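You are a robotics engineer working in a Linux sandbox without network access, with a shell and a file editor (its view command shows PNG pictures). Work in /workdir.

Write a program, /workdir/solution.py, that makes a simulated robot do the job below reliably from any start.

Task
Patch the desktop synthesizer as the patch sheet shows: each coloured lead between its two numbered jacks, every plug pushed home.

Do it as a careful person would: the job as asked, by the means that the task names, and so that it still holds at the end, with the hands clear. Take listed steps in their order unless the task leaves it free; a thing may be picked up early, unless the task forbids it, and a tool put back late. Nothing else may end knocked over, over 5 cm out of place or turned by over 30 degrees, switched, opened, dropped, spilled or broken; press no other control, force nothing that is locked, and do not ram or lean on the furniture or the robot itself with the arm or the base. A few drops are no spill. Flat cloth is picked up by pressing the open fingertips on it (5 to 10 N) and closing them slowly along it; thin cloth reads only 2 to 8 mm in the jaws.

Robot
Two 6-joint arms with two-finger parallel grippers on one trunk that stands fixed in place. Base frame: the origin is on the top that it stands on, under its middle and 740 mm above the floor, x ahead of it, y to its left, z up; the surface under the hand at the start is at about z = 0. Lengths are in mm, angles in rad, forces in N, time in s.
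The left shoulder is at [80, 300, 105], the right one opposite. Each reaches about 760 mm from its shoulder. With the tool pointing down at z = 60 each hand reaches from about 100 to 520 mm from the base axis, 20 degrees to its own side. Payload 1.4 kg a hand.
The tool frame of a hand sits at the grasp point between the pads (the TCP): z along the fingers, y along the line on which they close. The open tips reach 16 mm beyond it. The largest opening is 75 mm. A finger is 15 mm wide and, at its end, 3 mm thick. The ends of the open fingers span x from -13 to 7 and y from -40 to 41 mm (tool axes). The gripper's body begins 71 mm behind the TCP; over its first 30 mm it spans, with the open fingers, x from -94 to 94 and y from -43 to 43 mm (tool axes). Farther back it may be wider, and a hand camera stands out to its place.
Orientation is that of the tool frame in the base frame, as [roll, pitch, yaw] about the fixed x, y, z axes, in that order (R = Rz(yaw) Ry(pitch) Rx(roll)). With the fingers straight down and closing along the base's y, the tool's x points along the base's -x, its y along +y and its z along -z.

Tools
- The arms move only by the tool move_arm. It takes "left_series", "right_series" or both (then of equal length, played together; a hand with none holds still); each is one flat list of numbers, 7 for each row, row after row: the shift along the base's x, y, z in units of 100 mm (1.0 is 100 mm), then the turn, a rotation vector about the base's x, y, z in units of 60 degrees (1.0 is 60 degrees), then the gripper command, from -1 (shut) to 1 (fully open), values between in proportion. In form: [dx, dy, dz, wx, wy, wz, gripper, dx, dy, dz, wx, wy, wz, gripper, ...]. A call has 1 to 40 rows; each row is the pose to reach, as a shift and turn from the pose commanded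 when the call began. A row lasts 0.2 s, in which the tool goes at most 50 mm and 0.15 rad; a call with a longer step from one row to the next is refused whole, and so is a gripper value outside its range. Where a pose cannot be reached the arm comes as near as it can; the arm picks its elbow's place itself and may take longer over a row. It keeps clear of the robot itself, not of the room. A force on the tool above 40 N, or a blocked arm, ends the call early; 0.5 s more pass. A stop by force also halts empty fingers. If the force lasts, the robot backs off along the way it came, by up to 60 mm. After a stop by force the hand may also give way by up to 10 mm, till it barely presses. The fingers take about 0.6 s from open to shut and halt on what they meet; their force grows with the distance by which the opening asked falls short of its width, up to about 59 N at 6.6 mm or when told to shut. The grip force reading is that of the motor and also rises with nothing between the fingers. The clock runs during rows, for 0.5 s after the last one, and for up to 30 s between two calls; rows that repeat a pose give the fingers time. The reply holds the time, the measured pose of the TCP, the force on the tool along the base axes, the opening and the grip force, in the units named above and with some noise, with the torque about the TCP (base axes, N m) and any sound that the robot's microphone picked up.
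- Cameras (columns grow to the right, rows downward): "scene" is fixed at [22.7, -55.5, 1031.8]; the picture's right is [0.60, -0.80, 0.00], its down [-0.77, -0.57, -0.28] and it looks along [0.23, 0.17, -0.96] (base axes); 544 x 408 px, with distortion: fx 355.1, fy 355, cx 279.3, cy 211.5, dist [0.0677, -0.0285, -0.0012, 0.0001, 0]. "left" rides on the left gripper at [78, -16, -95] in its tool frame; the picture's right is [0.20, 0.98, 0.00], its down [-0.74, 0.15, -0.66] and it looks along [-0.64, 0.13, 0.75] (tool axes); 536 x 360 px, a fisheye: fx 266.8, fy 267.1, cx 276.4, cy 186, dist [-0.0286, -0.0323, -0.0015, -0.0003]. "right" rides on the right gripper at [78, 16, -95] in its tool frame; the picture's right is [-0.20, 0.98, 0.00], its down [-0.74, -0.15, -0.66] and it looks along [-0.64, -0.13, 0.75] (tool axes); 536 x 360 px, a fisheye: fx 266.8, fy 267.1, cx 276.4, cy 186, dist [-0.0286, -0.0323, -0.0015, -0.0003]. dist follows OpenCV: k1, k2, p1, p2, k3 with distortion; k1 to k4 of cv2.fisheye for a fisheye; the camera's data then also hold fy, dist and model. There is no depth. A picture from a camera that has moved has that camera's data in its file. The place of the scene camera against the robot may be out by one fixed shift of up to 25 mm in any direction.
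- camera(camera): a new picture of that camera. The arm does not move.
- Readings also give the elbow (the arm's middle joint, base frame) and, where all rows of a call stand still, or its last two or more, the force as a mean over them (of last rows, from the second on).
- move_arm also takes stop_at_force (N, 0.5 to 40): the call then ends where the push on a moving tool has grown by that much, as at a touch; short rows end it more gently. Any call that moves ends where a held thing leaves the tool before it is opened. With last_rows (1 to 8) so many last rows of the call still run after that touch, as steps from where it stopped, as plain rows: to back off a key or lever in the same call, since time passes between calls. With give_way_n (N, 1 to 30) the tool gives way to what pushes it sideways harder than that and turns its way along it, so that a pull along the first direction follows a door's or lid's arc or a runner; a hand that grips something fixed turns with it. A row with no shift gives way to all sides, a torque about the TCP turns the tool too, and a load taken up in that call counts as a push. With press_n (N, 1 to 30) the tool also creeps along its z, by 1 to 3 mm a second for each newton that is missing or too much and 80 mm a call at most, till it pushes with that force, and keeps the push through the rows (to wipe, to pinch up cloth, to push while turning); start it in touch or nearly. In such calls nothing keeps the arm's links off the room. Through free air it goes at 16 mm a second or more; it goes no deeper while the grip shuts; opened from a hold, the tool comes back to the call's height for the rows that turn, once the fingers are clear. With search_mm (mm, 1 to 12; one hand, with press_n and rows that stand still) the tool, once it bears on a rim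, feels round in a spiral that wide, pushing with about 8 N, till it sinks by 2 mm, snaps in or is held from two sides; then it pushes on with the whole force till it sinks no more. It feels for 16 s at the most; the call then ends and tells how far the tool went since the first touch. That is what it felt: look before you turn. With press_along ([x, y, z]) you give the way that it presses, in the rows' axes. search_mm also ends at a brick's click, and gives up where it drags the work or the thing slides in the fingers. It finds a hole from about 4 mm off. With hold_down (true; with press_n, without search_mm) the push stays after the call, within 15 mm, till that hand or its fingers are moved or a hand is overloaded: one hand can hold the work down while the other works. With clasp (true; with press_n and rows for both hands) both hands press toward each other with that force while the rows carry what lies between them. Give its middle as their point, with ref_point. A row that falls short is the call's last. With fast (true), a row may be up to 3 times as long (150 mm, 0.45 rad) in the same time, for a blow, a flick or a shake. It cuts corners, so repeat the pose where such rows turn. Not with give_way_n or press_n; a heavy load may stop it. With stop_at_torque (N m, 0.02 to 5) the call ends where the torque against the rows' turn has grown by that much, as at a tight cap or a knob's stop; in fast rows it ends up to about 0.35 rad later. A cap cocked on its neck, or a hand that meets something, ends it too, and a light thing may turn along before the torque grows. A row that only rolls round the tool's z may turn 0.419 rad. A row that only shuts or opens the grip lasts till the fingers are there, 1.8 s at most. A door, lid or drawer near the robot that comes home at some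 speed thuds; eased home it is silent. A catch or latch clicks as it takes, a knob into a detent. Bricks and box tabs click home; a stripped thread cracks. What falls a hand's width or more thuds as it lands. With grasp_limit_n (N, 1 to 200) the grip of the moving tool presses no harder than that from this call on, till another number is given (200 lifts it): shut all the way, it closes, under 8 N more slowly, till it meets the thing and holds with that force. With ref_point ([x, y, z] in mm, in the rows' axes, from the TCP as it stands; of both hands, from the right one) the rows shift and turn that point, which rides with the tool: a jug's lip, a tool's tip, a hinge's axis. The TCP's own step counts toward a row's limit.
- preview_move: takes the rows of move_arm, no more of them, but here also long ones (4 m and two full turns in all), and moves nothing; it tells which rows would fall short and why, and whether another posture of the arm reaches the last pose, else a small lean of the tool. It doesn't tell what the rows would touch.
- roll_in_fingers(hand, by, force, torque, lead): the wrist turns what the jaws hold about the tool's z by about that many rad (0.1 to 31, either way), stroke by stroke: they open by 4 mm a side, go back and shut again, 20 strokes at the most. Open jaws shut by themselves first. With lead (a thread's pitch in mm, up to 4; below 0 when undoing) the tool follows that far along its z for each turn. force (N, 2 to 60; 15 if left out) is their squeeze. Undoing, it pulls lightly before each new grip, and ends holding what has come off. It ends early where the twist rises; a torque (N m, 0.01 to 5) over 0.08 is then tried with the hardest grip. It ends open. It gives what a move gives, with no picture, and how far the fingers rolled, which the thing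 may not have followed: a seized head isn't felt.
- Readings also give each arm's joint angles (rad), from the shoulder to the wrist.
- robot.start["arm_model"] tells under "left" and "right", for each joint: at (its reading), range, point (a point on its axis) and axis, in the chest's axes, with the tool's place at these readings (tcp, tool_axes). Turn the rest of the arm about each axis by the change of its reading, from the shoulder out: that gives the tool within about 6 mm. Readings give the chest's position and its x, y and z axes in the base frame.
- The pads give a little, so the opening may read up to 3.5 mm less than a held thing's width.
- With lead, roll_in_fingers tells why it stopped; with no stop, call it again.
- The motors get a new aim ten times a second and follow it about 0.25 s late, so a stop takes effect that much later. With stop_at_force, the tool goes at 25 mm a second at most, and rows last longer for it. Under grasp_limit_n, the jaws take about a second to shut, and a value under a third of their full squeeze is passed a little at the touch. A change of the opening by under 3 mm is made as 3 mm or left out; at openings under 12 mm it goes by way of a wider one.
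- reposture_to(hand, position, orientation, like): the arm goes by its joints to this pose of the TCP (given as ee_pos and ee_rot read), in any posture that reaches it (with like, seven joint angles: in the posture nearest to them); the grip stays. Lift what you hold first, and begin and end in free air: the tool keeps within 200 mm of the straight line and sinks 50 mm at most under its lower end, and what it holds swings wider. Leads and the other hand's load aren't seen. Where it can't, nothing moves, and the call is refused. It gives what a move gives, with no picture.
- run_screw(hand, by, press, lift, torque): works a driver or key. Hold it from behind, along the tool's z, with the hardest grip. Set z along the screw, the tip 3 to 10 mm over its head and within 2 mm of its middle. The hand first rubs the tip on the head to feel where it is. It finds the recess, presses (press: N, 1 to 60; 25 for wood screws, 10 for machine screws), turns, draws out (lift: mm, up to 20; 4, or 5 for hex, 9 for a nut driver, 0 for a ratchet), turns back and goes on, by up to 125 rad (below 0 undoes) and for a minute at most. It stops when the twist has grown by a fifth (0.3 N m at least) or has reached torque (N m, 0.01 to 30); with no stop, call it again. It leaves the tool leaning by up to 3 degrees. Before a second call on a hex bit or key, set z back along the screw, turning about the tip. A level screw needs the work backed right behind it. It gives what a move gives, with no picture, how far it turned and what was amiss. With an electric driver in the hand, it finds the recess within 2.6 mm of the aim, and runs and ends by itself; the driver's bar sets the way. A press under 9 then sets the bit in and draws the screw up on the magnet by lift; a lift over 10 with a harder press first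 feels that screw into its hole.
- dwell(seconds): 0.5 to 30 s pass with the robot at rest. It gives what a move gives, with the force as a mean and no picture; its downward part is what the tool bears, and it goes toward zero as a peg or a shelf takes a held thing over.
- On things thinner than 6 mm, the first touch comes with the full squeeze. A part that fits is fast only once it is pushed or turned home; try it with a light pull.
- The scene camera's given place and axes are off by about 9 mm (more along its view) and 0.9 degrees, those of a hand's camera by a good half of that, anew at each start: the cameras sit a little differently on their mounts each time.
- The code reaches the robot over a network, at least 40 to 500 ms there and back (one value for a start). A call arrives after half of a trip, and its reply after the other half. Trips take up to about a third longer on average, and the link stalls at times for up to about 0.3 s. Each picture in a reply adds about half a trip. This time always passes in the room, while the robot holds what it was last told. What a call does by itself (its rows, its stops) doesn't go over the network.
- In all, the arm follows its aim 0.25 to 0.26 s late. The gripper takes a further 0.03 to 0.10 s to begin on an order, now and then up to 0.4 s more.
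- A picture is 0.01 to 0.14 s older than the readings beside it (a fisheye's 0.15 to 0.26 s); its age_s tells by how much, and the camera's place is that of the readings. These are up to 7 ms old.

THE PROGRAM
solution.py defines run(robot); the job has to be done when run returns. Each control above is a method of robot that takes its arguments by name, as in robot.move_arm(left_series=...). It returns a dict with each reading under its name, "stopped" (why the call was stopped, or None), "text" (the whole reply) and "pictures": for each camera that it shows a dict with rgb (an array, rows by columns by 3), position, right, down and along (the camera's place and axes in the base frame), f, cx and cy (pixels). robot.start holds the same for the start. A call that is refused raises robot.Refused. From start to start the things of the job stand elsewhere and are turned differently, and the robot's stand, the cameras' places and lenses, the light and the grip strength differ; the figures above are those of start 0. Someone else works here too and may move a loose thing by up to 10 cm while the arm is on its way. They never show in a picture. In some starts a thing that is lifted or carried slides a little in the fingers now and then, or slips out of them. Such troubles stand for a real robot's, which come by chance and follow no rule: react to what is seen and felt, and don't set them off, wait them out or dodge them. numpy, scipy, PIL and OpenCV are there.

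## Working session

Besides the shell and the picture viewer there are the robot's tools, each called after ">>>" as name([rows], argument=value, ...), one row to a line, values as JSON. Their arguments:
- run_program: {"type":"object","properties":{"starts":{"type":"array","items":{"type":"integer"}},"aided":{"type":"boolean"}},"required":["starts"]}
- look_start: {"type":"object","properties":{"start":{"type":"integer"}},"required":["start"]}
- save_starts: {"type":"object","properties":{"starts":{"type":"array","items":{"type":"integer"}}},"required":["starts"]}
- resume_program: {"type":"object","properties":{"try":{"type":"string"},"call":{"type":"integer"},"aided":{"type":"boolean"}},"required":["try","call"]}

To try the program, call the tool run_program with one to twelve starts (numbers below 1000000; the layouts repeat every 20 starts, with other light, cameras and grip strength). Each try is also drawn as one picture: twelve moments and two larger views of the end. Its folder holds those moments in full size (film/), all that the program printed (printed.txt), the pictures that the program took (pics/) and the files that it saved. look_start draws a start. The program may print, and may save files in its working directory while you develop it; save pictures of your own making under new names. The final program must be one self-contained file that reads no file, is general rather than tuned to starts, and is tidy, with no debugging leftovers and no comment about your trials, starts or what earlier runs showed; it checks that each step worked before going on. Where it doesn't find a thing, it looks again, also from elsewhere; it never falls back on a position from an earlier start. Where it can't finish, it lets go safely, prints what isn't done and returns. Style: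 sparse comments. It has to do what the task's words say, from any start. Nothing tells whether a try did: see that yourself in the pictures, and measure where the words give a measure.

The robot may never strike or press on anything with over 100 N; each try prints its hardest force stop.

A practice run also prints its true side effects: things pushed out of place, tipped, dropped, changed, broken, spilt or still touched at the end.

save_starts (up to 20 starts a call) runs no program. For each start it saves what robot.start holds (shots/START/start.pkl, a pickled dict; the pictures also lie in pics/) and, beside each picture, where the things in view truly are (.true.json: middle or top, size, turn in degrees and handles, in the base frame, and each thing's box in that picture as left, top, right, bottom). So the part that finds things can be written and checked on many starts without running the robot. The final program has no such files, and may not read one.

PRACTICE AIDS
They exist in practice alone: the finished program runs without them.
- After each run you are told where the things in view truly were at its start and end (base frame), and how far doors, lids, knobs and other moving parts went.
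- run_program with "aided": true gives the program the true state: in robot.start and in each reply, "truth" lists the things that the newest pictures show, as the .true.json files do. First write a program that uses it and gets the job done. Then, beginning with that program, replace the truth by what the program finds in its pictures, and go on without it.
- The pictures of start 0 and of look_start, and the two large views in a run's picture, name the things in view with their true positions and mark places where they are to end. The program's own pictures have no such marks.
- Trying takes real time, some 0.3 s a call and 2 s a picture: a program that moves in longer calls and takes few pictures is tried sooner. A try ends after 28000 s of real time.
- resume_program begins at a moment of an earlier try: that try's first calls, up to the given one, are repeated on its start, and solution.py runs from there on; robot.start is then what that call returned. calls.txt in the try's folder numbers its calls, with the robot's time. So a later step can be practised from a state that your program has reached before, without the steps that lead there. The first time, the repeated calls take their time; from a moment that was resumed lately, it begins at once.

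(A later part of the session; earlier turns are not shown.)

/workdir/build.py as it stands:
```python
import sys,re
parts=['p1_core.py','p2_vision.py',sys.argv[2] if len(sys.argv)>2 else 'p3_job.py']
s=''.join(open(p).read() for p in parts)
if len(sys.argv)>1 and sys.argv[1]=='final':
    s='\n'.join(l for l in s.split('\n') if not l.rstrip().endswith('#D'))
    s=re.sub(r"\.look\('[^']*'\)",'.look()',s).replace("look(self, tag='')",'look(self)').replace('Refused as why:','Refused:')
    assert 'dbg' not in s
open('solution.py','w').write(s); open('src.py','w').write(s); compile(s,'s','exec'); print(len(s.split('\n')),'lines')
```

```bash
cd /workdir; cat p3_job.py | tail -c +28700
```

```text
shoulder = self.lower(arm, load.ball, panel, 8)
            dbg.log('   touch', out_of(panel, into(arm.pose, load.ball)) - JACKS[jack], arm.force)  #D
            # Rubbing to and fro drops the tip from the rim into the mouth.
            rubs = [(0, 0)] + [(2.3, 0)] * 2 + [(-2.3, 0)] * 2 + [(2.3, 1)] * 2 + [(-2.3, 1.5)] * 2 + [(0, 2), (0, 2.5)]
            ball = into(arm.pose, load.ball)
            arm.follow([arm.q + 1.5 * shoulder] * len(rubs), free=False,
                       loads=[(ball, side * aside - back * ahead - 3.5 * UP) for side, back in rubs])
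            view, panel = self.sight(arm, panel, 'land')
            eye, ball = out_of(panel, [view.eye, into(arm.pose, load.ball)]) - JACKS[jack]
            sight = unit(ball - eye)
            miss = np.linalg.norm(np.cross(eye + 1.3 * UP, sight))
            dbg.log('landed', load.colour, jack, ball, 'across', eye - (eye @ sight) * sight, float(miss)); dbg.mark(view, [into(panel, JACKS[jack]), into(arm.pose, load.ball)], (255, 0, 0))  #D
            if miss < 1.8 + 0.1 * trial and ball[2] < 1.0 + 0.4 * trial:
                return panel
            distance = (eye[2] - 2.6) / -sight[2]
            if np.linalg.norm((eye + distance * sight)[:2]) > 4.5 and (miss > 3 or ball[2] > 1):
                load.touched(distance)
            target = np.clip(target - 0.5 * ball * [1, 1, 0], -4, 4)
        raise Setback("the pin did not find the jack's mouth")

    def swing_upright(self, arm, grip, jack, goal, lead, panel):
        """With the tip in the jack's mouth, let the plug turn in a light grip while the hand turns to `goal`."""
        hole, normal, start = into(panel, JACKS[jack]), panel[:3, 2], arm.pose
        lever = into(start, grip) - hole
        arm.grip(0, rows=1, grasp_limit_n=self.LIGHT_GRIP)
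        path, loads = [arm.q], []
        for part in np.linspace(0.1, 1, 10):
            way = unit((1 - part) * unit(lever) + part * normal)
            point = hole + np.linalg.norm(lever) * way
            rotation = turn(part * turn_vector(goal @ start[:3, :3].T)) @ start[:3, :3]
            path.append(arm.nearest(placed(rotation, grip, point), path[-1]))
            loads.append((point, lead - np.interp(part, [0.4, 1], [5.5, 3.2]) * way))
        arm.strain /= 2
        arm.follow(path[1:], free=False, loads=loads)

    def sink(self, arm, load, jack, lead, panel):
        """Steer the lightly held plug upright till it drops into the jack.

        Returns how proud it stands (None if it has come out) and the panel's pose.
        """
        yaw, tilt, stalls = facing(arm.pose), np.arccos(-arm.pose[2, 2]), 0
        ahead, aside = level(yaw), level(yaw + 90 * DEG)
        for step in range(7):
            view, panel = self.sight(arm, panel, 'arc')
            hole, normal = into(panel, JACKS[jack]), panel[:3, 2]
            height = (into(arm.pose, load.grip) - hole) @ normal
            astray = into(arm.pose, load.grip) - hole - height * normal
            proud = standing_height(view, panel, jack, load.colour, height - load.reach + 3)
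            dbg.log('   arc', np.array([astray @ ahead, astray @ aside, height]), 'proud', proud, 'lead', float(lead @ ahead))  #D
            if proud is None or arm.width < 10 or abs(astray @ ahead - 2) > 22 or abs(astray @ aside) > 6 or proud < height - 31:
                return None, panel
            stalls += proud < 26
            if proud < SUNK or step == 6 or stalls > 3:
                break
            eye = out_of(panel, view.eye) - JACKS[jack]
            lean = min(1.5 * (proud - 23.5) * np.hypot(*eye[:2]) / (eye[2] - proud), 20)
            # Tilting the hand along eases the turn that the plug has to make in the fingers.
            tilt = min(tilt + 0.7 * max(lean, 0) * DEG, 44 * DEG)
            if astray @ ahead < -6:
                lean = astray @ ahead + 2
            lead = lead - 0.09 * lean * ahead - 0.15 * (astray @ aside) * aside
            lead = lead * min(1, 2.6 / np.linalg.norm(lead))
            drop, press = (4, 4) if proud < 26 else (1, 3)
            point = hole + (height - drop) * normal
            arm.follow([arm.nearest(placed(upright(panel, yaw, tilt), load.grip, point), arm.q)] * 3, free=False,
                       loads=[(point, lead + shake * aside - press * normal) for shake in (1, -1, 0)])
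        return proud, panel

    def push(self, arm, grip, jack, panel, forces):
        """Grip firmly and push down the jack's axis, harder and harder, till the plug snaps home."""
        hole, normal, pad, start = into(panel, JACKS[jack]), panel[:3, 2], into(arm.pose, grip), arm.pose[:3, :3]
        excess = np.arccos(-start[2, 2]) - 34 * DEG
        steeper = [placed(turn(part * excess * start[:, 1]) @ start, grip, pad) for part in (0.4, 0.8, 1)]
        if excess > 3 * DEG and max(forces) > 20 and arm.solve(steeper[-1], 12 * DEG) is not None:
            arm.follow([arm.nearest(pose, arm.q) for pose in steeper], free=False, hold=0, loads=[(pad, -2 * normal)] * 3)
        arm.grip(0, rows=1, grasp_limit_n=30)
        rotation = arm.pose[:3, :3]
        for force in forces:
            if arm.snapped or arm.width < 10 or arm.force[2] > 31:
                break
            pad = out_of(panel, into(arm.pose, grip)) - JACKS[jack]
            astray = pad * [1, 1, 0] * max(0, 1 - 5 / np.hypot(*pad[:2]))
            point = into(panel, JACKS[jack] + astray + max(pad[2] - 7, 8) * UP)
            wiggle = [3 * UP, 0 * UP, 0 * UP] if force < 20 else [2.5 * level(way * DEG) for way in (0, 90, 180, 270)] + [0 * UP]
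            if not arm.follow([arm.nearest(placed(rotation, grip, point), arm.q)] * len(wiggle), free=False, hold=0,
                              loads=[(point, extra - force * normal) for extra in wiggle]):
                break
            dbg.log('   push', force, into(arm.pose, grip) - hole, arm.force)  #D
        arm.relax()

    def drive_home(self, arm, load, jack, lead, panel, least=0):
        """Bring a lightly held plug from the jack's mouth home.  Returns how proud it stands, or None.

        If it seems less proud than `least` before any push, it has slid off the jack.
        """
        arm.snapped = False
        for _ in range(3):
            proud, panel = self.sink(arm, load, jack, lead, panel)
            if proud is None or proud < least:
                return None
            if proud > 27:
                return proud
            # A hard push would wedge a pin that is not yet in line with the bore.
            self.push(arm, load.grip, jack, panel, (7, 13, 18, 23, 28) if proud < SUNK else (7, 13, 17))
            if arm.snapped:
                proud = standing_height(*self.sight(arm, panel, 'let'), jack, load.colour, 0)
                dbg.log('   seated', proud)  #D
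                return proud if proud is not None and proud < 7 else 0
            arm.grip(0, rows=1, grasp_limit_n=self.LIGHT_GRIP)
            least = -5
        return max(proud, SEATED)

    def insert(self, arm, load, jack):
        """Returns how proud the plug stands in the jack, or None."""
        panel = self.gauge(arm, load, self.present(arm, load, jack))
        yaw, first, last = self.stance(arm, jack, load.ball, load.slant)
        panel = self.land(arm, load, jack, yaw, first, panel)
        self.swing_upright(arm, load.grip, jack, upright(panel, yaw, last), -level(yaw), panel)
        return self.drive_home(arm, load, jack, -level(yaw), panel, least=13)

    def press_again(self, arm, colour, jack):
        """Take a standing plug afresh near its top and push it.  Returns how proud it stands, or None."""
        yaw, _, tilt = self.stance(arm, jack, slanted(31 * DEG, 20).at(PIN), 31 * DEG)
        goal = pointing(yaw, tilt)
        above = placed(goal, PAD, into(arm.panel, JACKS[jack] + 62 * UP) - 22 * level(yaw))
        arm.opening, arm.snapped = self.OPENING, False
        arm.rise(170)
        for pose in self.before_panel(arm, JACKS[jack][1], 150):
            self.travel(arm, pose)
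        arm.go(arm.raised(shifted(above, -45 * level(yaw)), 45), above, pace=25)
        view = arm.look('proud')
        panel = self.locate(arm, view, least=2)
        if panel is None:
            self.relocate(arm)
            raise Setback('the synthesizer has moved')
        proud = standing_height(view, panel, jack, colour, 8)
        dbg.log('   again', proud)  #D
        if proud is None or proud < SEATED:
            return proud
        barrel = JACKS[jack] + (min(proud, 23) + 22) * UP
        arm.go(placed(goal, PAD, into(panel, barrel) + 1.8 * max(proud - 23, 0) * level(yaw)), straight=True, pace=12)
        arm.grip(0, rows=4, grasp_limit_n=self.LIGHT_GRIP)
        self.load = Load(arm, colour, slanted(tilt, 22))
        return self.drive_home(arm, self.load, jack, -0.3 * level(yaw), panel, least=-5)

    def draw_out(self, arm):
        """Lift a plug that would not go in.  Returns whether it came along in the fingers."""
        arm.grip(0, rows=1, grasp_limit_n=200)
        start = arm.pose
        arm.move(shifted(start, 35 * UP), straight=True, pace=12, free=False)
        if arm.pose[2, 3] < start[2, 3] + 15 or arm.width < 10:
            arm.relax()
            return False
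        self.load = Load(arm, self.load.colour, slanted(np.arccos(-start[2, 2]) + 5 * DEG, self.load.reach - 2))
        return True

    def retreat(self, arm):
        """Lift the open hand off a plug and out to the front.  Where a cord has caught on it, slacken and turn."""
        start, back = arm.pose, -level(facing(arm.pose))
        out = self.before_panel(arm, out_of(arm.panel, start[:3, 3])[1], 160)
        arm.move(shifted(start, 30 * UP + 12 * back), straight=True, pace=25, free=False)
        for twist in np.array([0, 55, -55, 90, -90]) * DEG:
            turned = frame(turn(twist * UP) @ pointing(facing(start), 15 * DEG) if twist else start[:3, :3], start[:3, 3])
            slack, high = arm.raised(shifted(turned, 25 * back), 55), arm.raised(shifted(turned, 45 * back), 95)
            if twist and not arm.reaches(slack, high):
                continue
            if twist:
                arm.move(slack, free=False)
            arm.move(high, straight=True, pace=25, free=False)
            if out and not arm.snagged:
                arm.move(*out, free=False)
            if not arm.snagged:
                return
            dbg.log('SNAG', int(twist / DEG), arm.force); arm.look('snag'); dbg.scene(self.robot, 'snag')  #D
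            arm.move(arm.raised(shifted(start, 25 * back), 55), free=False)

    def connect(self, arm, colour, jack, trial):
        """One try at a jack, from wherever the last one left off."""
        if self.load is None and jack in self.panel.filled:
            proud = self.press_again(arm, colour, jack)
        else:
            if self.load is None:
                self.pick(arm, colour, jack, (20, 17, 23)[trial % 3])
            proud = self.insert(arm, self.load, jack)
        # A plug that stays proud after the snap has caught a cord under its barrel.
        wrong = proud is None or proud > SUNK or (arm.snapped and proud >= SEATED)
        if wrong and self.load and arm.width > 10 and self.draw_out(arm):
            self.panel.filled.pop(jack, None)
            dbg.say('SETBACK', colour, jack, 'the plug was drawn out')  #D
            return
        # A plug that the fingers slid off may well stand in the jack; the next try will look.
        if proud is None and jack in self.panel.filled:
            del self.panel.filled[jack]
        else:
            self.panel.filled[jack] = colour
        if proud is not None and proud < SEATED:
            self.home.add(jack)
        self.load = None
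        arm.grip(self.OPENING, grasp_limit_n=200)
        self.retreat(arm)
        dbg.log('IN', colour, jack, jack in self.home)  #D

    def turn_to(self, arm):
        """Make room for this arm."""
        if self.busy not in (None, arm):
            self.park(self.busy)
        self.busy = arm
        return arm

    def persist(self, arm, colour, jack):
        self.phantoms = []
        place = into(arm.panel, JACKS[jack])
        nearest = min(self.arms, key=lambda other: np.linalg.norm(place - other.chain.points[0]) - 100 * (other is arm))
        for trial in range(6):
            if dbg.over(): raise Setback('cap')  #D
            if self.load is None:
                self.turn_to(nearest if jack in self.panel.filled else arm)
            try:
                self.connect(self.busy, colour, jack, trial)
            except Missing:
                dbg.say('SETBACK', colour, jack, 'its plug was not found'); dbg.scene(self.robot, 'setback')  #D
                break
            except Exception as why:
                dbg.trace(why, Setback); dbg.say('SETBACK', colour, jack, why); dbg.scene(self.robot, 'setback')  #D
                self.let_go(self.busy)
            if jack in self.home:
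                break
        if self.load is not None:
            self.let_go(self.busy)

    def inspect(self):
        """Look at all plugs from the front, and strike off those that may not be home after all."""
        heights, empty = {jack: [] for jack in self.panel.filled}, set()
        for arm in self.arms[::self.busy.outward]:
            self.turn_to(arm)
            for y in (arm.outward * 150, arm.outward * 65):
                if not any(self.travel(arm, pose) for pose in self.before_panel(arm, y, 150)):
                    continue
                view = arm.look('inspect')
                panel = self.locate(arm, view)
                for jack in [jack for jack in heights if panel is not None and abs(JACKS[jack][1] - y) < 140]:
                    height = standing_height(view, panel, jack, self.panel.filled[jack], 0)
                    if height is not None:
                        heights[jack].append(height)
                    elif self.panel.match(self.panel.flat(view, panel)[0], JACKS[jack], self.panel.ring) > 0.86:
                        empty.add(jack)
        dbg.log('INSPECT', {jack: [float(h) for h in seen] for jack, seen in heights.items()}, empty)  #D
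        self.home -= {jack for jack, seen in heights.items() if (min(seen) > SEATED + 0.5 if seen else jack in empty)}

    def missing(self):
        return [(colour, jack) for colour, jacks in self.patch.items() for jack in jacks if jack not in self.home]

    def work(self):
        for arm in self.arms:
            arm.move(aimed(np.array([275, arm.outward * 320, 20]), 0, 10 * DEG, 150))
        for arm in self.arms:
            if not any(self.survey(arm) for _ in range(3)):
                raise Setback('the views of the panel do not agree')
            self.read_patch(arm)
            self.park(arm)
        if self.patch is None:
            raise Setback('the patch sheet could not be read')
        leads = self.sort_leads()
        for sweep in range(SWEEPS):
            for arm, colour in leads:
                if sweep == 2:
                    arm = self.arms[arm.outward > 0]
                jacks = [jack for jack in self.patch[colour] if jack not in self.home]
                skew = dbg.VARIANT * (JACKS[self.patch[colour][0]][1] != JACKS[self.patch[colour][1]][1])
                for jack in sorted(jacks, key=lambda jack: skew * JACKS[jack][0] - arm.outward * JACKS[jack][1]):
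                    self.persist(arm, colour, jack)
                if jacks: self.park(self.busy); dbg.scene(self.robot, colour)  #D
            self.inspect()
            if not self.missing():
                break
        self.park(self.busy)
        for arm in self.arms:
            arm.rise(230)
        dbg.scene(self.robot, 'end')  #D


SWEEPS = 2


def run(robot):
    dbg.begin(robot)  #D
    patcher = Patcher(robot)
    try:
        patcher.work()
    except (Setback, robot.Refused) as why:
        print('Not done:', why)
    if patcher.patch:
        for colour, jack in patcher.missing():
            print(f'Not done: the {colour} lead is not home in jack {jack}')
```

```bash
cd /workdir; cat p2_vision.py
```

```text
class View:
    """A fisheye picture and the pose of the camera that took it."""

    def __init__(self, picture, q, pose, white):
        self.rgb, self.q, self.pose = (picture['rgb'] / white).astype(np.float32), q, pose
        self.focal = np.array([picture['f'], picture['fy']])
        self.centre = np.array([picture['cx'], picture['cy']])
        self.dist, self.masks = np.array(picture['dist']), {}

    @property
    def eye(self):
        return self.pose[:3, 3]

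    def placed(self, pose):
        view = copy.copy(self)
        view.pose = pose
        return view

    def project(self, points, pose=None):
        local = out_of(self.pose if pose is None else pose, points)
        radius = np.hypot(local[..., 0], local[..., 1]) + 1e-9
        angle = np.minimum(np.arctan2(radius, local[..., 2]), 1.3)
        square, k = angle ** 2, self.dist
        bent = angle * (1 + square * (k[0] + square * (k[1] + square * (k[2] + square * k[3]))))
        return local[..., :2] * (bent / radius)[..., None] * self.focal + self.centre

    def sees(self, points):
        pixels, size = self.project(points), np.array(self.rgb.shape[1::-1])
        return (np.linalg.norm(pixels - self.centre, axis=-1) < 256) & np.all((pixels > 1) & (pixels < size - 2), -1)

    def sample(self, image, points, kind=cv2.INTER_LINEAR):
        pixels = self.project(points).astype(np.float32)
        values = cv2.remap(image, pixels.reshape(-1, pixels.shape[-2], 2), None, kind, borderMode=cv2.BORDER_REPLICATE)
        return values.reshape(pixels.shape[:-1] + image.shape[2:])

    def colours(self, points, kind=cv2.INTER_LINEAR):
        return self.sample(self.rgb, points, kind)

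    def hidden(self, points, colour):
        """Whether a lead of another colour shows at or right beside these points."""
        if colour not in self.masks:
            mask = np.float32(foreign(cv2.blur(self.rgb, (3, 3)), colour) > 0.6)
            self.masks[colour] = cv2.dilate(cv2.morphologyEx(mask, cv2.MORPH_OPEN, np.ones((3, 3))), np.ones((7, 7)))
        return self.sample(self.masks[colour], points)


def grid(xs, ys, z=0.0):
    return np.stack([*np.meshgrid(xs, ys, indexing='ij'), np.full((len(xs), len(ys)), z)], -1)


def peak(scores):
    """Place of the highest score, to a fraction of a cell, and that score (0 if it lies on the border)."""
    i, j = np.unravel_index(np.argmax(scores), scores.shape)
    if not (0 < i < scores.shape[0] - 1 and 0 < j < scores.shape[1] - 1):
        return np.array([i, j], float), 0.0
    near = np.array([scores[i - 1:i + 2, j], scores[i, j - 1:j + 2]])
    curve = np.minimum(near[:, 0] - 2 * near[:, 1] + near[:, 2], -1e-6)
    return np.array([i, j]) + 0.5 * (near[:, 0] - near[:, 2]) / curve, scores[i, j]


def ring_patch(step):
    """A jack seen from above: a dark hole in a grey ring."""
    fine = np.arange(-11, 11.01, step / 4)
    radius = np.hypot(*np.meshgrid(fine, fine))
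    patch = np.where(radius < 3.6, 0.12, np.where(radius < 8.8, 0.5, 1.0)).astype(np.float32)
    return cv2.GaussianBlur(patch, (0, 0), 3.0 / step)[::4, ::4].copy()


class Panel:
    """Finds the synthesizer's panel by its jacks and by the numbers printed in front of them."""

    STEP = 0.5
    XS, YS = np.arange(-85, 62, STEP), np.arange(-185, 185.1, STEP)

    def __init__(self):
        self.ring, self.filled = ring_patch(self.STEP), {}
        self.marks = [(place, self.ring) for place in JACKS.values()]

    def flat(self, view, pose):
        points = into(pose, grid(self.XS, self.YS))
        return view.colours(points, cv2.INTER_CUBIC).mean(-1), view.sees(points)

    def window(self, image, place, half):
        i, j = int(round((place[0] - self.XS[0]) / self.STEP)), int(round((place[1] - self.YS[0]) / self.STEP))
        return image[i - half:i + half + 1, j - half:j + half + 1]

    def sightings(self, view, pose, reach):
        """Indices of the marks seen within `reach` of their places, and their pixels."""
        image, seen = self.flat(view, pose)
        found, pixels, cells = [], [], int(reach / self.STEP)
        for index, (place, patch) in enumerate(self.marks):
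            half = len(patch) // 2
            if index + 1 in self.filled or not self.window(seen, place, half - 3).all():
                continue
            at, score = peak(cv2.matchTemplate(self.window(image, place, half + cells), patch, cv2.TM_CCOEFF_NORMED))
            if score > 0.72:
                found.append(index)
                pixels.append(view.project(into(pose, place + np.r_[(at - cells) * self.STEP, 0])))
        return np.array(found, int), np.array(pixels).reshape(-1, 2)

    def match(self, image, place, patch):
        return cv2.matchTemplate(self.window(image, place, len(patch) // 2 + 2), patch, cv2.TM_CCOEFF_NORMED).max()

    def numbers_agree(self, view, pose):
        """How many more of the numbers in view stand in their own place than in another's."""
        (image, seen), numbers, votes = self.flat(view, pose), self.marks[len(JACKS):], 0
        for index, (place, _) in enumerate(numbers):
            scores = [self.match(image, place, patch) for _, patch in numbers]
            if max(scores) > 0.78 and self.window(seen, place, 16).all():
                votes += int(np.argmax(scores) == index) - int(max(scores) > max(scores[index] + 0.1, 0.85))
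        return votes

    def places(self, indices):
        return np.array([self.marks[index][0] for index in indices]).reshape(-1, 3)

    def track(self, view, pose, slack=1.0, least=4):
        """The panel's pose as this view shows it, with the marks and pixels that bear it out, or None."""
        spread = slack * np.array([6, 6, 2.5, 0.8 * DEG, 0.8 * DEG, 1.5 * DEG])
        change, pivot = np.zeros(6), frame(np.eye(3), [0, out_of(pose, view.eye + 130 * view.pose[:3, 2])[1], 0])
        pivot[1, 3] = np.clip(pivot[1, 3], -CHEEK, CHEEK)

        def changed(six):
            return pose @ pivot @ nudge(six) @ np.linalg.inv(pivot)

        for reach in (min(12 * slack, 12), 4):
            found, pixels = self.sightings(view, changed(change), reach)
            if len(found) < least:
                return None
            places = self.places(found)

            def errors(six):
                return np.r_[(view.project(into(changed(six), places)) - pixels).ravel() / 0.5, six / spread / 2]

            for loss in ('soft_l1', 'cauchy'):
                change = least_squares(errors, change, loss=loss, x_scale=spread).x
        good = np.linalg.norm(errors(change)[:-6].reshape(-1, 2), axis=1) < 3
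        dbg.mark(view, pixels[good], pix=True); dbg.mark(view, pixels[~good], (255, 0, 0), pix=True)  #D
        dbg.log('   track', good.sum(), len(good), change[:3], np.degrees(change[3:]), float(np.median(abs(errors(change)[:-6])) / 2), 'agree', self.numbers_agree(view, changed(change)))  #D
        if good.sum() < least or self.numbers_agree(view, changed(change)) < 0:
            return None
        return changed(change), found[good], pixels[good]

    def search(self, view, near=None):
        """Like `track`, but looks all over the desk, or within half a column of the pose `near`."""
        points = grid(np.arange(120.0, 520), np.arange(-400.0, 400), PANEL_HEIGHT)
        image, seen, maps = view.colours(points).mean(-1), view.sees(points), []
        for _, patch in self.marks:
            scores = np.pad(cv2.matchTemplate(image, patch[::2, ::2].copy(), cv2.TM_CCOEFF_NORMED), len(patch) // 4)
            maps.append(cv2.dilate(np.clip(scores - 0.55, 0, 0.25) * seen, np.ones((7, 7))))
        allowed = 1 if near is None else np.linalg.norm((points - near[:3, 3])[..., :2], axis=-1) < 24
        best, pose, result = 0, None, None
        for yaw in np.arange(-20, 21, 2) * DEG if near is None else heading(near[:3, 0]) + np.arange(-6, 7, 2) * DEG:
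            for scale in (0.92, 0.96, 1.0, 1.04, 1.08):
                places = np.rint(scale * self.places(range(len(maps))) @ turn([0, 0, yaw]).T).astype(int)
                total = allowed * sum(np.roll(scores, (-x, -y), (0, 1)) for scores, (x, y, _) in zip(maps, places))
                if total.max() > best:
                    best, middle = total.max(), points.reshape(-1, 3)[np.argmax(total)]
                    pose = frame(turn([0, 0, yaw]), view.eye + (middle - view.eye) / scale)
        for _ in range(2):
            if pose is not None:
                result = self.track(view, pose, slack=4)
                pose = result and result[0]
        return result

    def learn(self, views, poses):
        """Take the printed numbers as further marks, from views of the empty panel."""
        images = []
        for view, pose in zip(views, poses):
            image, seen = self.flat(view, pose)
            paper = cv2.blur(cv2.dilate(image, np.ones((25, 25))), (41, 41))
            distance = np.linalg.norm(into(pose, grid(self.XS, self.YS)) - view.eye, axis=-1)
            images.append((image / (paper + 1), seen * ((view.eye[2] - pose[2, 3]) / distance ** 2) ** 4))
        for place in JACKS.values():
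            place = place - [19, 0, 0]
            cuts = [(self.window(weight, place, 20).min(), self.window(image, place, 20)) for image, weight in images]
            cuts = [cut for weight, cut in sorted(cuts, key=lambda pair: -pair[0])[:3] if weight > 0]
            if cuts:
                self.marks.append((place, np.median(cuts, axis=0).astype(np.float32)))


def fingertip_pixels(views, mount):
    """Where the ends of the open fingers show in the picture; they are what stays dark in all views."""
    image = np.max([view.rgb.mean(-1) for view in views], axis=0)
    pixels = []
    for tip in FINGERTIPS:
        middle, behind = views[0].project([tip, tip - [0, 0, 15]], mount)
        fine = np.arange(-32, 32, 0.25)
        table = (middle + np.stack(np.meshgrid(fine, fine), -1)).astype(np.float32)
        cut = cv2.remap(image, table, None, cv2.INTER_CUBIC)
        dark, bright = np.percentile(cut, [4, 55])
        labels, _ = ndimage.label(cut < (dark + bright) / 2)
        finger = table[labels == 1 + np.argmax(np.bincount(labels[labels > 0] - 1, minlength=1))]
        if bright < dark + 25 or not len(finger):
            return None
        reach = finger @ unit(middle - behind)
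        pixels.append(finger[reach > reach.max() - 2].mean(0))
    return np.array(pixels)


def calibrate(arm, views, sightings, guess, mount, tips=None):
    """Fit the arm's joint offsets, its camera's mount and the panel's pose to views of the panel."""
    spread = np.r_[np.full(6, 2 * DEG), np.full(3, 4.0), np.full(3, 0.5 * DEG), 100, 100, 1, 20 * DEG]

    def unpack(x):
        panel = frame(turn([0, 0, x[15]]), [guess[0, 3] + x[12], guess[1, 3] + x[13], PANEL_HEIGHT + x[14]])
        return x[:6], mount @ nudge(x[6:12]), panel

    def errors(x):
        offsets, seat, panel = unpack(x)
        misses = [view.project(into(panel, places), arm.chain.pose(view.q + offsets) @ seat) - pixels
                  for view, (places, pixels) in zip(views, sightings)]
        if tips is not None:
            misses += [views[0].project(FINGERTIPS, seat) - tips] * 6
        return np.r_[np.concatenate(misses).ravel() / 1.5, x / spread]

    fit = least_squares(errors, np.zeros(16), loss='soft_l1', x_scale=spread)
    dbg.log('calib', arm.side, len(views), 'off', np.degrees(fit.x[:6]), 'mount', fit.x[6:9], np.degrees(fit.x[9:12]), 'panel', unpack(fit.x)[2][:3, 3], float(np.degrees(fit.x[15])), 'med px', float(1.5 * np.median(abs(fit.fun[:-16]))))  #D
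    arm.offsets, arm.mount, arm.panel = unpack(fit.x)
    for view in views:
        view.pose = arm.pose_at(view.q) @ arm.mount
    return 1.5 * np.median(np.abs(fit.fun[:-16]))


def likeness(rgb, colour):
    """How well colours match the named one, from 0 to 1."""
    top, span = rgb.max(-1), np.ptp(rgb, axis=-1)
    saturation = span / (top + 8)
    if colour == 'white':
        return np.clip((0.3 - saturation) / 0.12, 0, 1) * np.clip((top - 50) / 40, 0, 1)
    red, green, blue = np.moveaxis(rgb, -1, 0)
    hue = np.arctan2(np.sqrt(3) * (green - blue), 2 * red - green - blue) / DEG
    warm = colour in ('red', 'orange', 'yellow')
    middle, width = HUES[colour]
    off = (np.abs((hue - middle + 180) % 360 - 180) - width) / (9 if warm else 22)
    return np.clip(1 - off, 0, 1) * np.clip((saturation - (0.47 if warm else 0.25)) / 0.15, 0, 1)


def foreign(rgb, colour):
    """How surely these are the colours of another lead, from 0 to 1."""
    others = np.max([likeness(rgb, other) for other in HUES if other != colour], 0)
    return np.clip(others - likeness(rgb, colour), 0, 1) * np.clip(np.ptp(rgb, axis=-1) / 12 - 1, 0, 1)


def read_sheet(view, panel):
    """The patch drawn on the sheet that leans behind the synthesizer, as {colour: jacks}, or None."""
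    plane = panel @ frame(turn([0, -70 * DEG, 0]), [BACK + 106, 0, -45])
    points = into(plane, grid(np.arange(20.0, 330), np.arange(-300.0, 300)))
    image = view.colours(points, cv2.INTER_CUBIC)
    radius = np.hypot(*np.meshgrid(np.arange(-10, 11), np.arange(-10, 11)))
    dots = [cv2.GaussianBlur(1 - np.float32(dark), (0, 0), 1.2) for dark in (radius < 7.5, abs(radius - 6.5) < 1)]
    scores = np.pad(np.max([cv2.matchTemplate(image.min(-1), dot, cv2.TM_CCOEFF_NORMED) for dot in dots], 0), 10)
    scores *= view.sees(points)
    wide, layout, best = ndimage.maximum_filter(np.clip(scores, 0, 0.75), 5), np.array(list(JACKS.values())), 0
    for lean in np.arange(-4, 5, 2) * DEG:
        for across in np.arange(0.76, 1.05, 0.02):
            for along in across * np.array([0.9, 1.0, 1.1]):
                places = np.rint((layout * [along, across, 0]) @ turn([0, 0, lean]).T).astype(int)[:, :2]
                total = sum(np.roll(wide, (-x, -y), (0, 1)) for x, y in places)[45:-45, 175:-175]
                if total.max() > best:
                    best, cells = total.max(), places + np.unravel_index(np.argmax(total), total.shape) + [45, 175]
    patch = {}
    for jack, (i, j) in zip(JACKS, cells):
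        (di, dj), score = peak(scores[i - 6:i + 7, j - 6:j + 7])
        i, j = int(round(i - 6 + di)), int(round(j - 6 + dj))
        fill = image[i - 2:i + 3, j - 2:j + 3].mean((0, 1))
        paper = np.percentile(image[i - 16:i + 17, j - 16:j + 17], 80, axis=(0, 1))
        fill = 200 * fill / paper
        names = {colour: likeness(fill, colour) for colour in HUES} | {'white': fill.min() > 165}
        dbg.mark(view, points[i, j]); dbg.log('   dot', jack, float(score), fill, max(names, key=names.get), float(max(names.values())))  #D
        if score < 0.45:
            return None
        if max(names.values()) > 0.3:
            patch.setdefault(max(names, key=names.get), []).append(jack)
    return patch if patch and all(len(jacks) == 2 for jacks in patch.values()) else None


class Plug:
    """A plug's pose: the middle of the barrel's front face and the direction of the pin."""

    def __init__(self, front, axis, score=0.0):
        self.front, self.axis, self.score = np.asarray(front, float), np.asarray(axis, float), score

    @property
    def middle(self):
        return self.at(-BARREL / 2)

    def at(self, distance):
        return self.front + np.multiply.outer(distance, self.axis)

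    def moved(self, pose):
        return Plug(into(pose, self.front), pose[:3, :3] @ self.axis, self.score)


def outline_pieces(flanks):
    """Stretches of a plug's outline: weight, places along the axis, radius, angles round it, end it belongs to."""
    ones = np.ones(4)
    pieces = [(1.0, -BARREL * ones, BARREL_RADIUS, np.linspace(50, 130, 4) * DEG, -1),
              (1.0, PIN * ones, 2.2, np.linspace(50, 130, 4) * DEG, 1)]
    for side in (0, np.pi):
        pieces += [(1.0, np.linspace(-11, -1.5, 4), BARREL_RADIUS, side * ones, 0),
                   (0.8, 0 * ones, BARREL_RADIUS, np.abs(side - np.linspace(25, 55, 4) * DEG), 1),
                   (0.5, np.linspace(7, 16, 4), PIN_RADIUS, side * ones, 0),
                   (0.5, np.linspace(18, 27, 4), PIN_RADIUS, side * ones, 0)]
        if flanks:
            pieces += [(1.0, np.linspace(-30, -15, 4), BARREL_RADIUS, side * ones, 0)]
    return [np.array(column) for column in zip(*pieces)]


LYING, HELD = outline_pieces(True), outline_pieces(False)


def plug_evidence(view, fronts, axes, colour, outline, blur, doubt):
    """For each pose, how sharply the picture shows a plug there, and how much of one (0 to 1).

    Parts of a held plug that another lead hides count as `doubt`.
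    """
    weights, along, radii, angles, ends = outline
    fronts, axes, ends = fronts[:, None], axes[:, None], ends[:, None, None]
    ray = fronts - view.eye
    across = unit(np.cross(axes, ray))
    spine = fronts[:, None] + along[..., None] * axes[:, None]
    facing = np.sign(np.sum((spine - view.eye) * axes[:, None], -1, keepdims=True))
    bulge = -facing * ends * np.cross(across, axes)[:, None]
    radial = np.cos(angles)[..., None] * across[:, None] + np.sin(angles)[..., None] * bulge
    points = spine + radii[:, None, None] * radial
    step = np.where(ends == 0, radial, 1.3 * ends * axes[:, None])
    step = step * blur / view.focal[0] * np.linalg.norm(ray, axis=-1)[:, None, None]
    contrast = np.linalg.norm((view.colours(points - step) - view.colours(points + step)).mean(2), axis=-1)
    spots = fronts + np.array([-3, -6, -9, -12] if outline is HELD else [-4, -12, -20, -28])[:, None] * axes
    spots = np.concatenate([spots + 4 * across, spots - 4 * across], 1)
    paint = view.colours(spots)
    bright = paint.max(-1).mean(1) + 20
    marks, sharp, whole = likeness(paint, colour), np.log1p(contrast / 12), np.clip(contrast / (0.2 * bright[:, None]), 0, 1)
    if outline is HELD:
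        hidden = np.clip(1.5 * view.hidden(points, colour).mean(2), 0, 1)
        sharp, whole = sharp + hidden * (2 * doubt - sharp), whole + hidden * (doubt - whole)
        marks = (marks + view.hidden(spots, colour) * (doubt - marks)).mean(1)
    else:
        sleeve = view.colours(fronts - (BARREL + np.array([4.0, 5.5, 7.0]))[:, None] * axes).max(-1).min(1)
        pin = likeness(view.colours(fronts + np.linspace(8, 26, 4)[:, None] * axes), colour).mean(1)
        marks = marks.mean(1) * (0.3 + 0.7 * np.clip(1.6 - 2.6 * sleeve / bright, 0, 1)) * (1 - 0.7 * pin * (colour != 'white'))
    if len(fronts) == 1: dbg.mark(view, points, (0, 255, 0))  #D
    return np.average(sharp, 1, weights) * (0.6 + 0.4 * marks), np.average(whole, 1, weights) ** 2 * marks


def plug_scores(views, fronts, axes, colour, outline, blur, doubt=0.7):
    sharpness, trust = np.mean([plug_evidence(view, fronts, axes, colour, outline, blur, doubt) for view in views], 0)
    return sharpness + trust, trust


def rested(eye, middles, axes, floor):
    """The middles of barrels, moved along their lines of sight till the plugs rest on the height `floor`."""
    on_tip = PIN_RADIUS - (BARREL / 2 + PIN - PIN_RADIUS) * axes[:, 2]
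    heights = floor + np.maximum(on_tip, BARREL_RADIUS + BARREL / 2 * np.abs(axes[:, 2]))
    return eye + (middles - eye) * ((heights - eye[2]) / (middles[:, 2] - eye[2]))[:, None]


def fit_plug(views, guess, sideways, spread, colour, outline=LYING, floor=None):
    """The plug pose near `guess` that the views show best, resting on the height `floor` if that is given.

    `spread` is the doubt in it: along the axis, along `sideways`, across both, then in turns about those two.
    """
    sideways = unit(sideways - (sideways @ guess.axis) * guess.axis)
    basis = np.array([guess.axis, sideways, np.cross(guess.axis, sideways)])
    random, mean, scatter = np.random.default_rng(0), np.zeros(5), np.eye(5)

    def judge(samples, blur):
        changes = samples * spread
        axes = unit(guess.axis + np.tan(changes[:, 3:4] * DEG) * -basis[2] + np.tan(changes[:, 4:5] * DEG) * basis[1])
        middles = guess.middle + changes[:, :3] @ basis
        if floor is not None:
            middles = rested(views[0].eye, middles, axes, floor + changes[:, 2] / 3)
        fronts = middles + BARREL / 2 * axes
        return fronts, axes, *plug_scores(views, fronts, axes, colour, outline, blur)

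    for count, blur in ((900, 3.5), (400, 3), (300, 2.5), (250, 2), (200, 1.6), (200, 1.3), (200, 1.2), (200, 1.2)):
        samples = random.multivariate_normal(mean, scatter, count).clip(-3.5, 3.5)
        merit = judge(samples, blur)[2] - 0.012 * np.sum(samples ** 2, 1)
        elite = samples[np.argsort(-merit)[:25]]
        mean, scatter = elite[:12].mean(0), 1.5 * np.cov(elite.T) + 0.1 * scatter
    fronts, axes, _, trust = judge(mean[None], 1.5)
    return Plug(fronts[0], axes[0], trust[0])


def spot_plugs(view, colour, floor):
    """Plugs of this colour that seem to lie about, best first.

    `floor` gives the height at which lines of sight through some points end, or NaN where they are of no use.
    """
    middle = np.r_[(view.eye + 90 * view.pose[:3, 2])[:2], 15]
    steps = np.arange(-260.0, 260)
    points = middle + grid(steps, steps)
    heights = floor(points)
    image = view.colours(points)
    mask = (likeness(image, colour) > 0.5) & view.sees(points) & np.isfinite(heights)
    if colour == 'white':
        grey = cv2.blur(image.mean(-1), (3, 3))
        mask &= grey > 1.25 * cv2.morphologyEx(grey, cv2.MORPH_OPEN, np.ones((25, 25)))
    radius = cv2.distanceTransform(cv2.morphologyEx(np.uint8(mask), cv2.MORPH_CLOSE, np.ones((5, 5))), cv2.DIST_L2, 5)
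    spots = (radius > 4) & (radius < 15) & (radius > ndimage.maximum_filter(radius, 9) - 0.3)
    centres = []
    for index in np.argsort(np.abs(radius[spots] - 8)):
        point = points[spots][index]
        if len(centres) < 20 and all(np.linalg.norm(point - other) > 11 for other, _ in centres):
            centres.append((point, heights[spots][index]))
    yaws, dips, shifts = (part.ravel() for part in np.meshgrid(
        np.arange(0, 360, 10) * DEG, [0, 0.25, 0.7], [-9, -4.5, 0, 4.5, 9]))
    axes = unit(np.stack([np.cos(yaws), np.sin(yaws), -dips], -1))
    roughs = []
    for point, height in centres:
        fronts = rested(view.eye, point[None], axes, height) + (BARREL / 2 + shifts)[:, None] * axes
        scores = plug_scores([view], fronts, axes, colour, LYING, 3.5)[0] - 0.3 * dips
        roughs.append((Plug(fronts[scores.argmax()], axes[scores.argmax()], scores.max()), height))
    plugs = []
    for rough, height in sorted(roughs, key=lambda pair: -pair[0].score):
        if len(plugs) < 4 and all(np.linalg.norm(view.project(rough.middle) - view.project(plug.middle)) > 14
                                  for plug in plugs):
            plugs.append(fit_plug([view], rough, np.cross(UP, rough.axis), [3, 3, 6, 6, 6], colour, floor=height))
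    return sorted(plugs, key=lambda plug: -plug.score)


def common_axis(sightings):
    """The direction that best fits a plug as seen from several eyes; each sees little of a lean towards itself."""
    total = np.zeros((3, 3))
    for eye, plug in sightings:
        across = unit(np.cross(plug.middle - eye, plug.axis))
        along = np.cross(across, plug.axis)
        total += np.outer(across, across) + np.outer(along, along) / 100
    axis = np.linalg.eigh(total)[1][:, 0]
    return axis * np.sign(axis @ plug.axis)


def standing_height(view, panel, jack, colour, expected):
    """How far proud a plug of this colour seems to stand in the jack, or None.  Leaning away adds to that.

    What other leads hide is taken to look as it would with the plug at the height `expected`.
    """
    hole, normal = into(panel, JACKS[jack]), panel[:3, 2]
    across = unit(np.cross(normal, hole - view.eye))
    front, steps = np.cross(normal, across), np.arange(-18, 56, 0.5)
    sides = np.array([-4, -2, 0, 2, 4.0])[:, None]
    starts, best, height = np.arange(24, len(steps) - 24), 0.55, None
    for lean in np.arange(-12, 13, 2) * DEG:
        spine = hole + steps[:, None, None] * (normal + lean * across)
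        if colour == 'white':
            # The barrel hardly shows against the panel, but the black sleeve on top of it does.
            spine = spine + BARREL * (normal + lean * across)
            light = np.log(view.colours(spine + sides / 2 * across + 4 * front).max(-1).mean(1) + 4)
            scores = [(np.percentile(light[i - 22:i - 2], 20) - light[i + 2:i + 10].max()) / 1.8 for i in starts]
        else:
            skin = spine + sides * across + np.sqrt(BARREL_RADIUS ** 2 - sides ** 2) * front
            paint, guess = likeness(view.colours(skin), colour), 0.2 + 0.6 * (steps[:, None] > expected)
            paint += view.hidden(skin, colour) * (guess - paint) * (paint < 0.5)
            scores = [paint[i:i + 12].mean() - paint[i - 8:i].mean() for i in starts]
        if max(scores) > best:
            best, height = max(scores), steps[starts[np.argmax(scores)]]
    dbg.log('   standing', height, float(best))  #D
    return height


def paper_tint(views, panel):
    """The colour cast of a camera, from the panel's face."""
    points = into(panel, grid(np.arange(-55.0, 50, 2), np.arange(-165.0, 165, 2)))
    colours = np.concatenate([view.colours(points)[view.sees(points)] for view in views])
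    colours = colours[(colours.max(1) < 250) & (colours.max(1) > 0.6 * np.median(colours.max(1)))]
    return np.median(colours / colours.mean(1, keepdims=True), axis=0)
```

```bash
cd /workdir; python build.py dev; python lint.py 2>&1 | tail -5
```

```text
1633 lines
args? placed 1231
args? placed 1369
args? placed 1403
args? placed 1423
never used run
```

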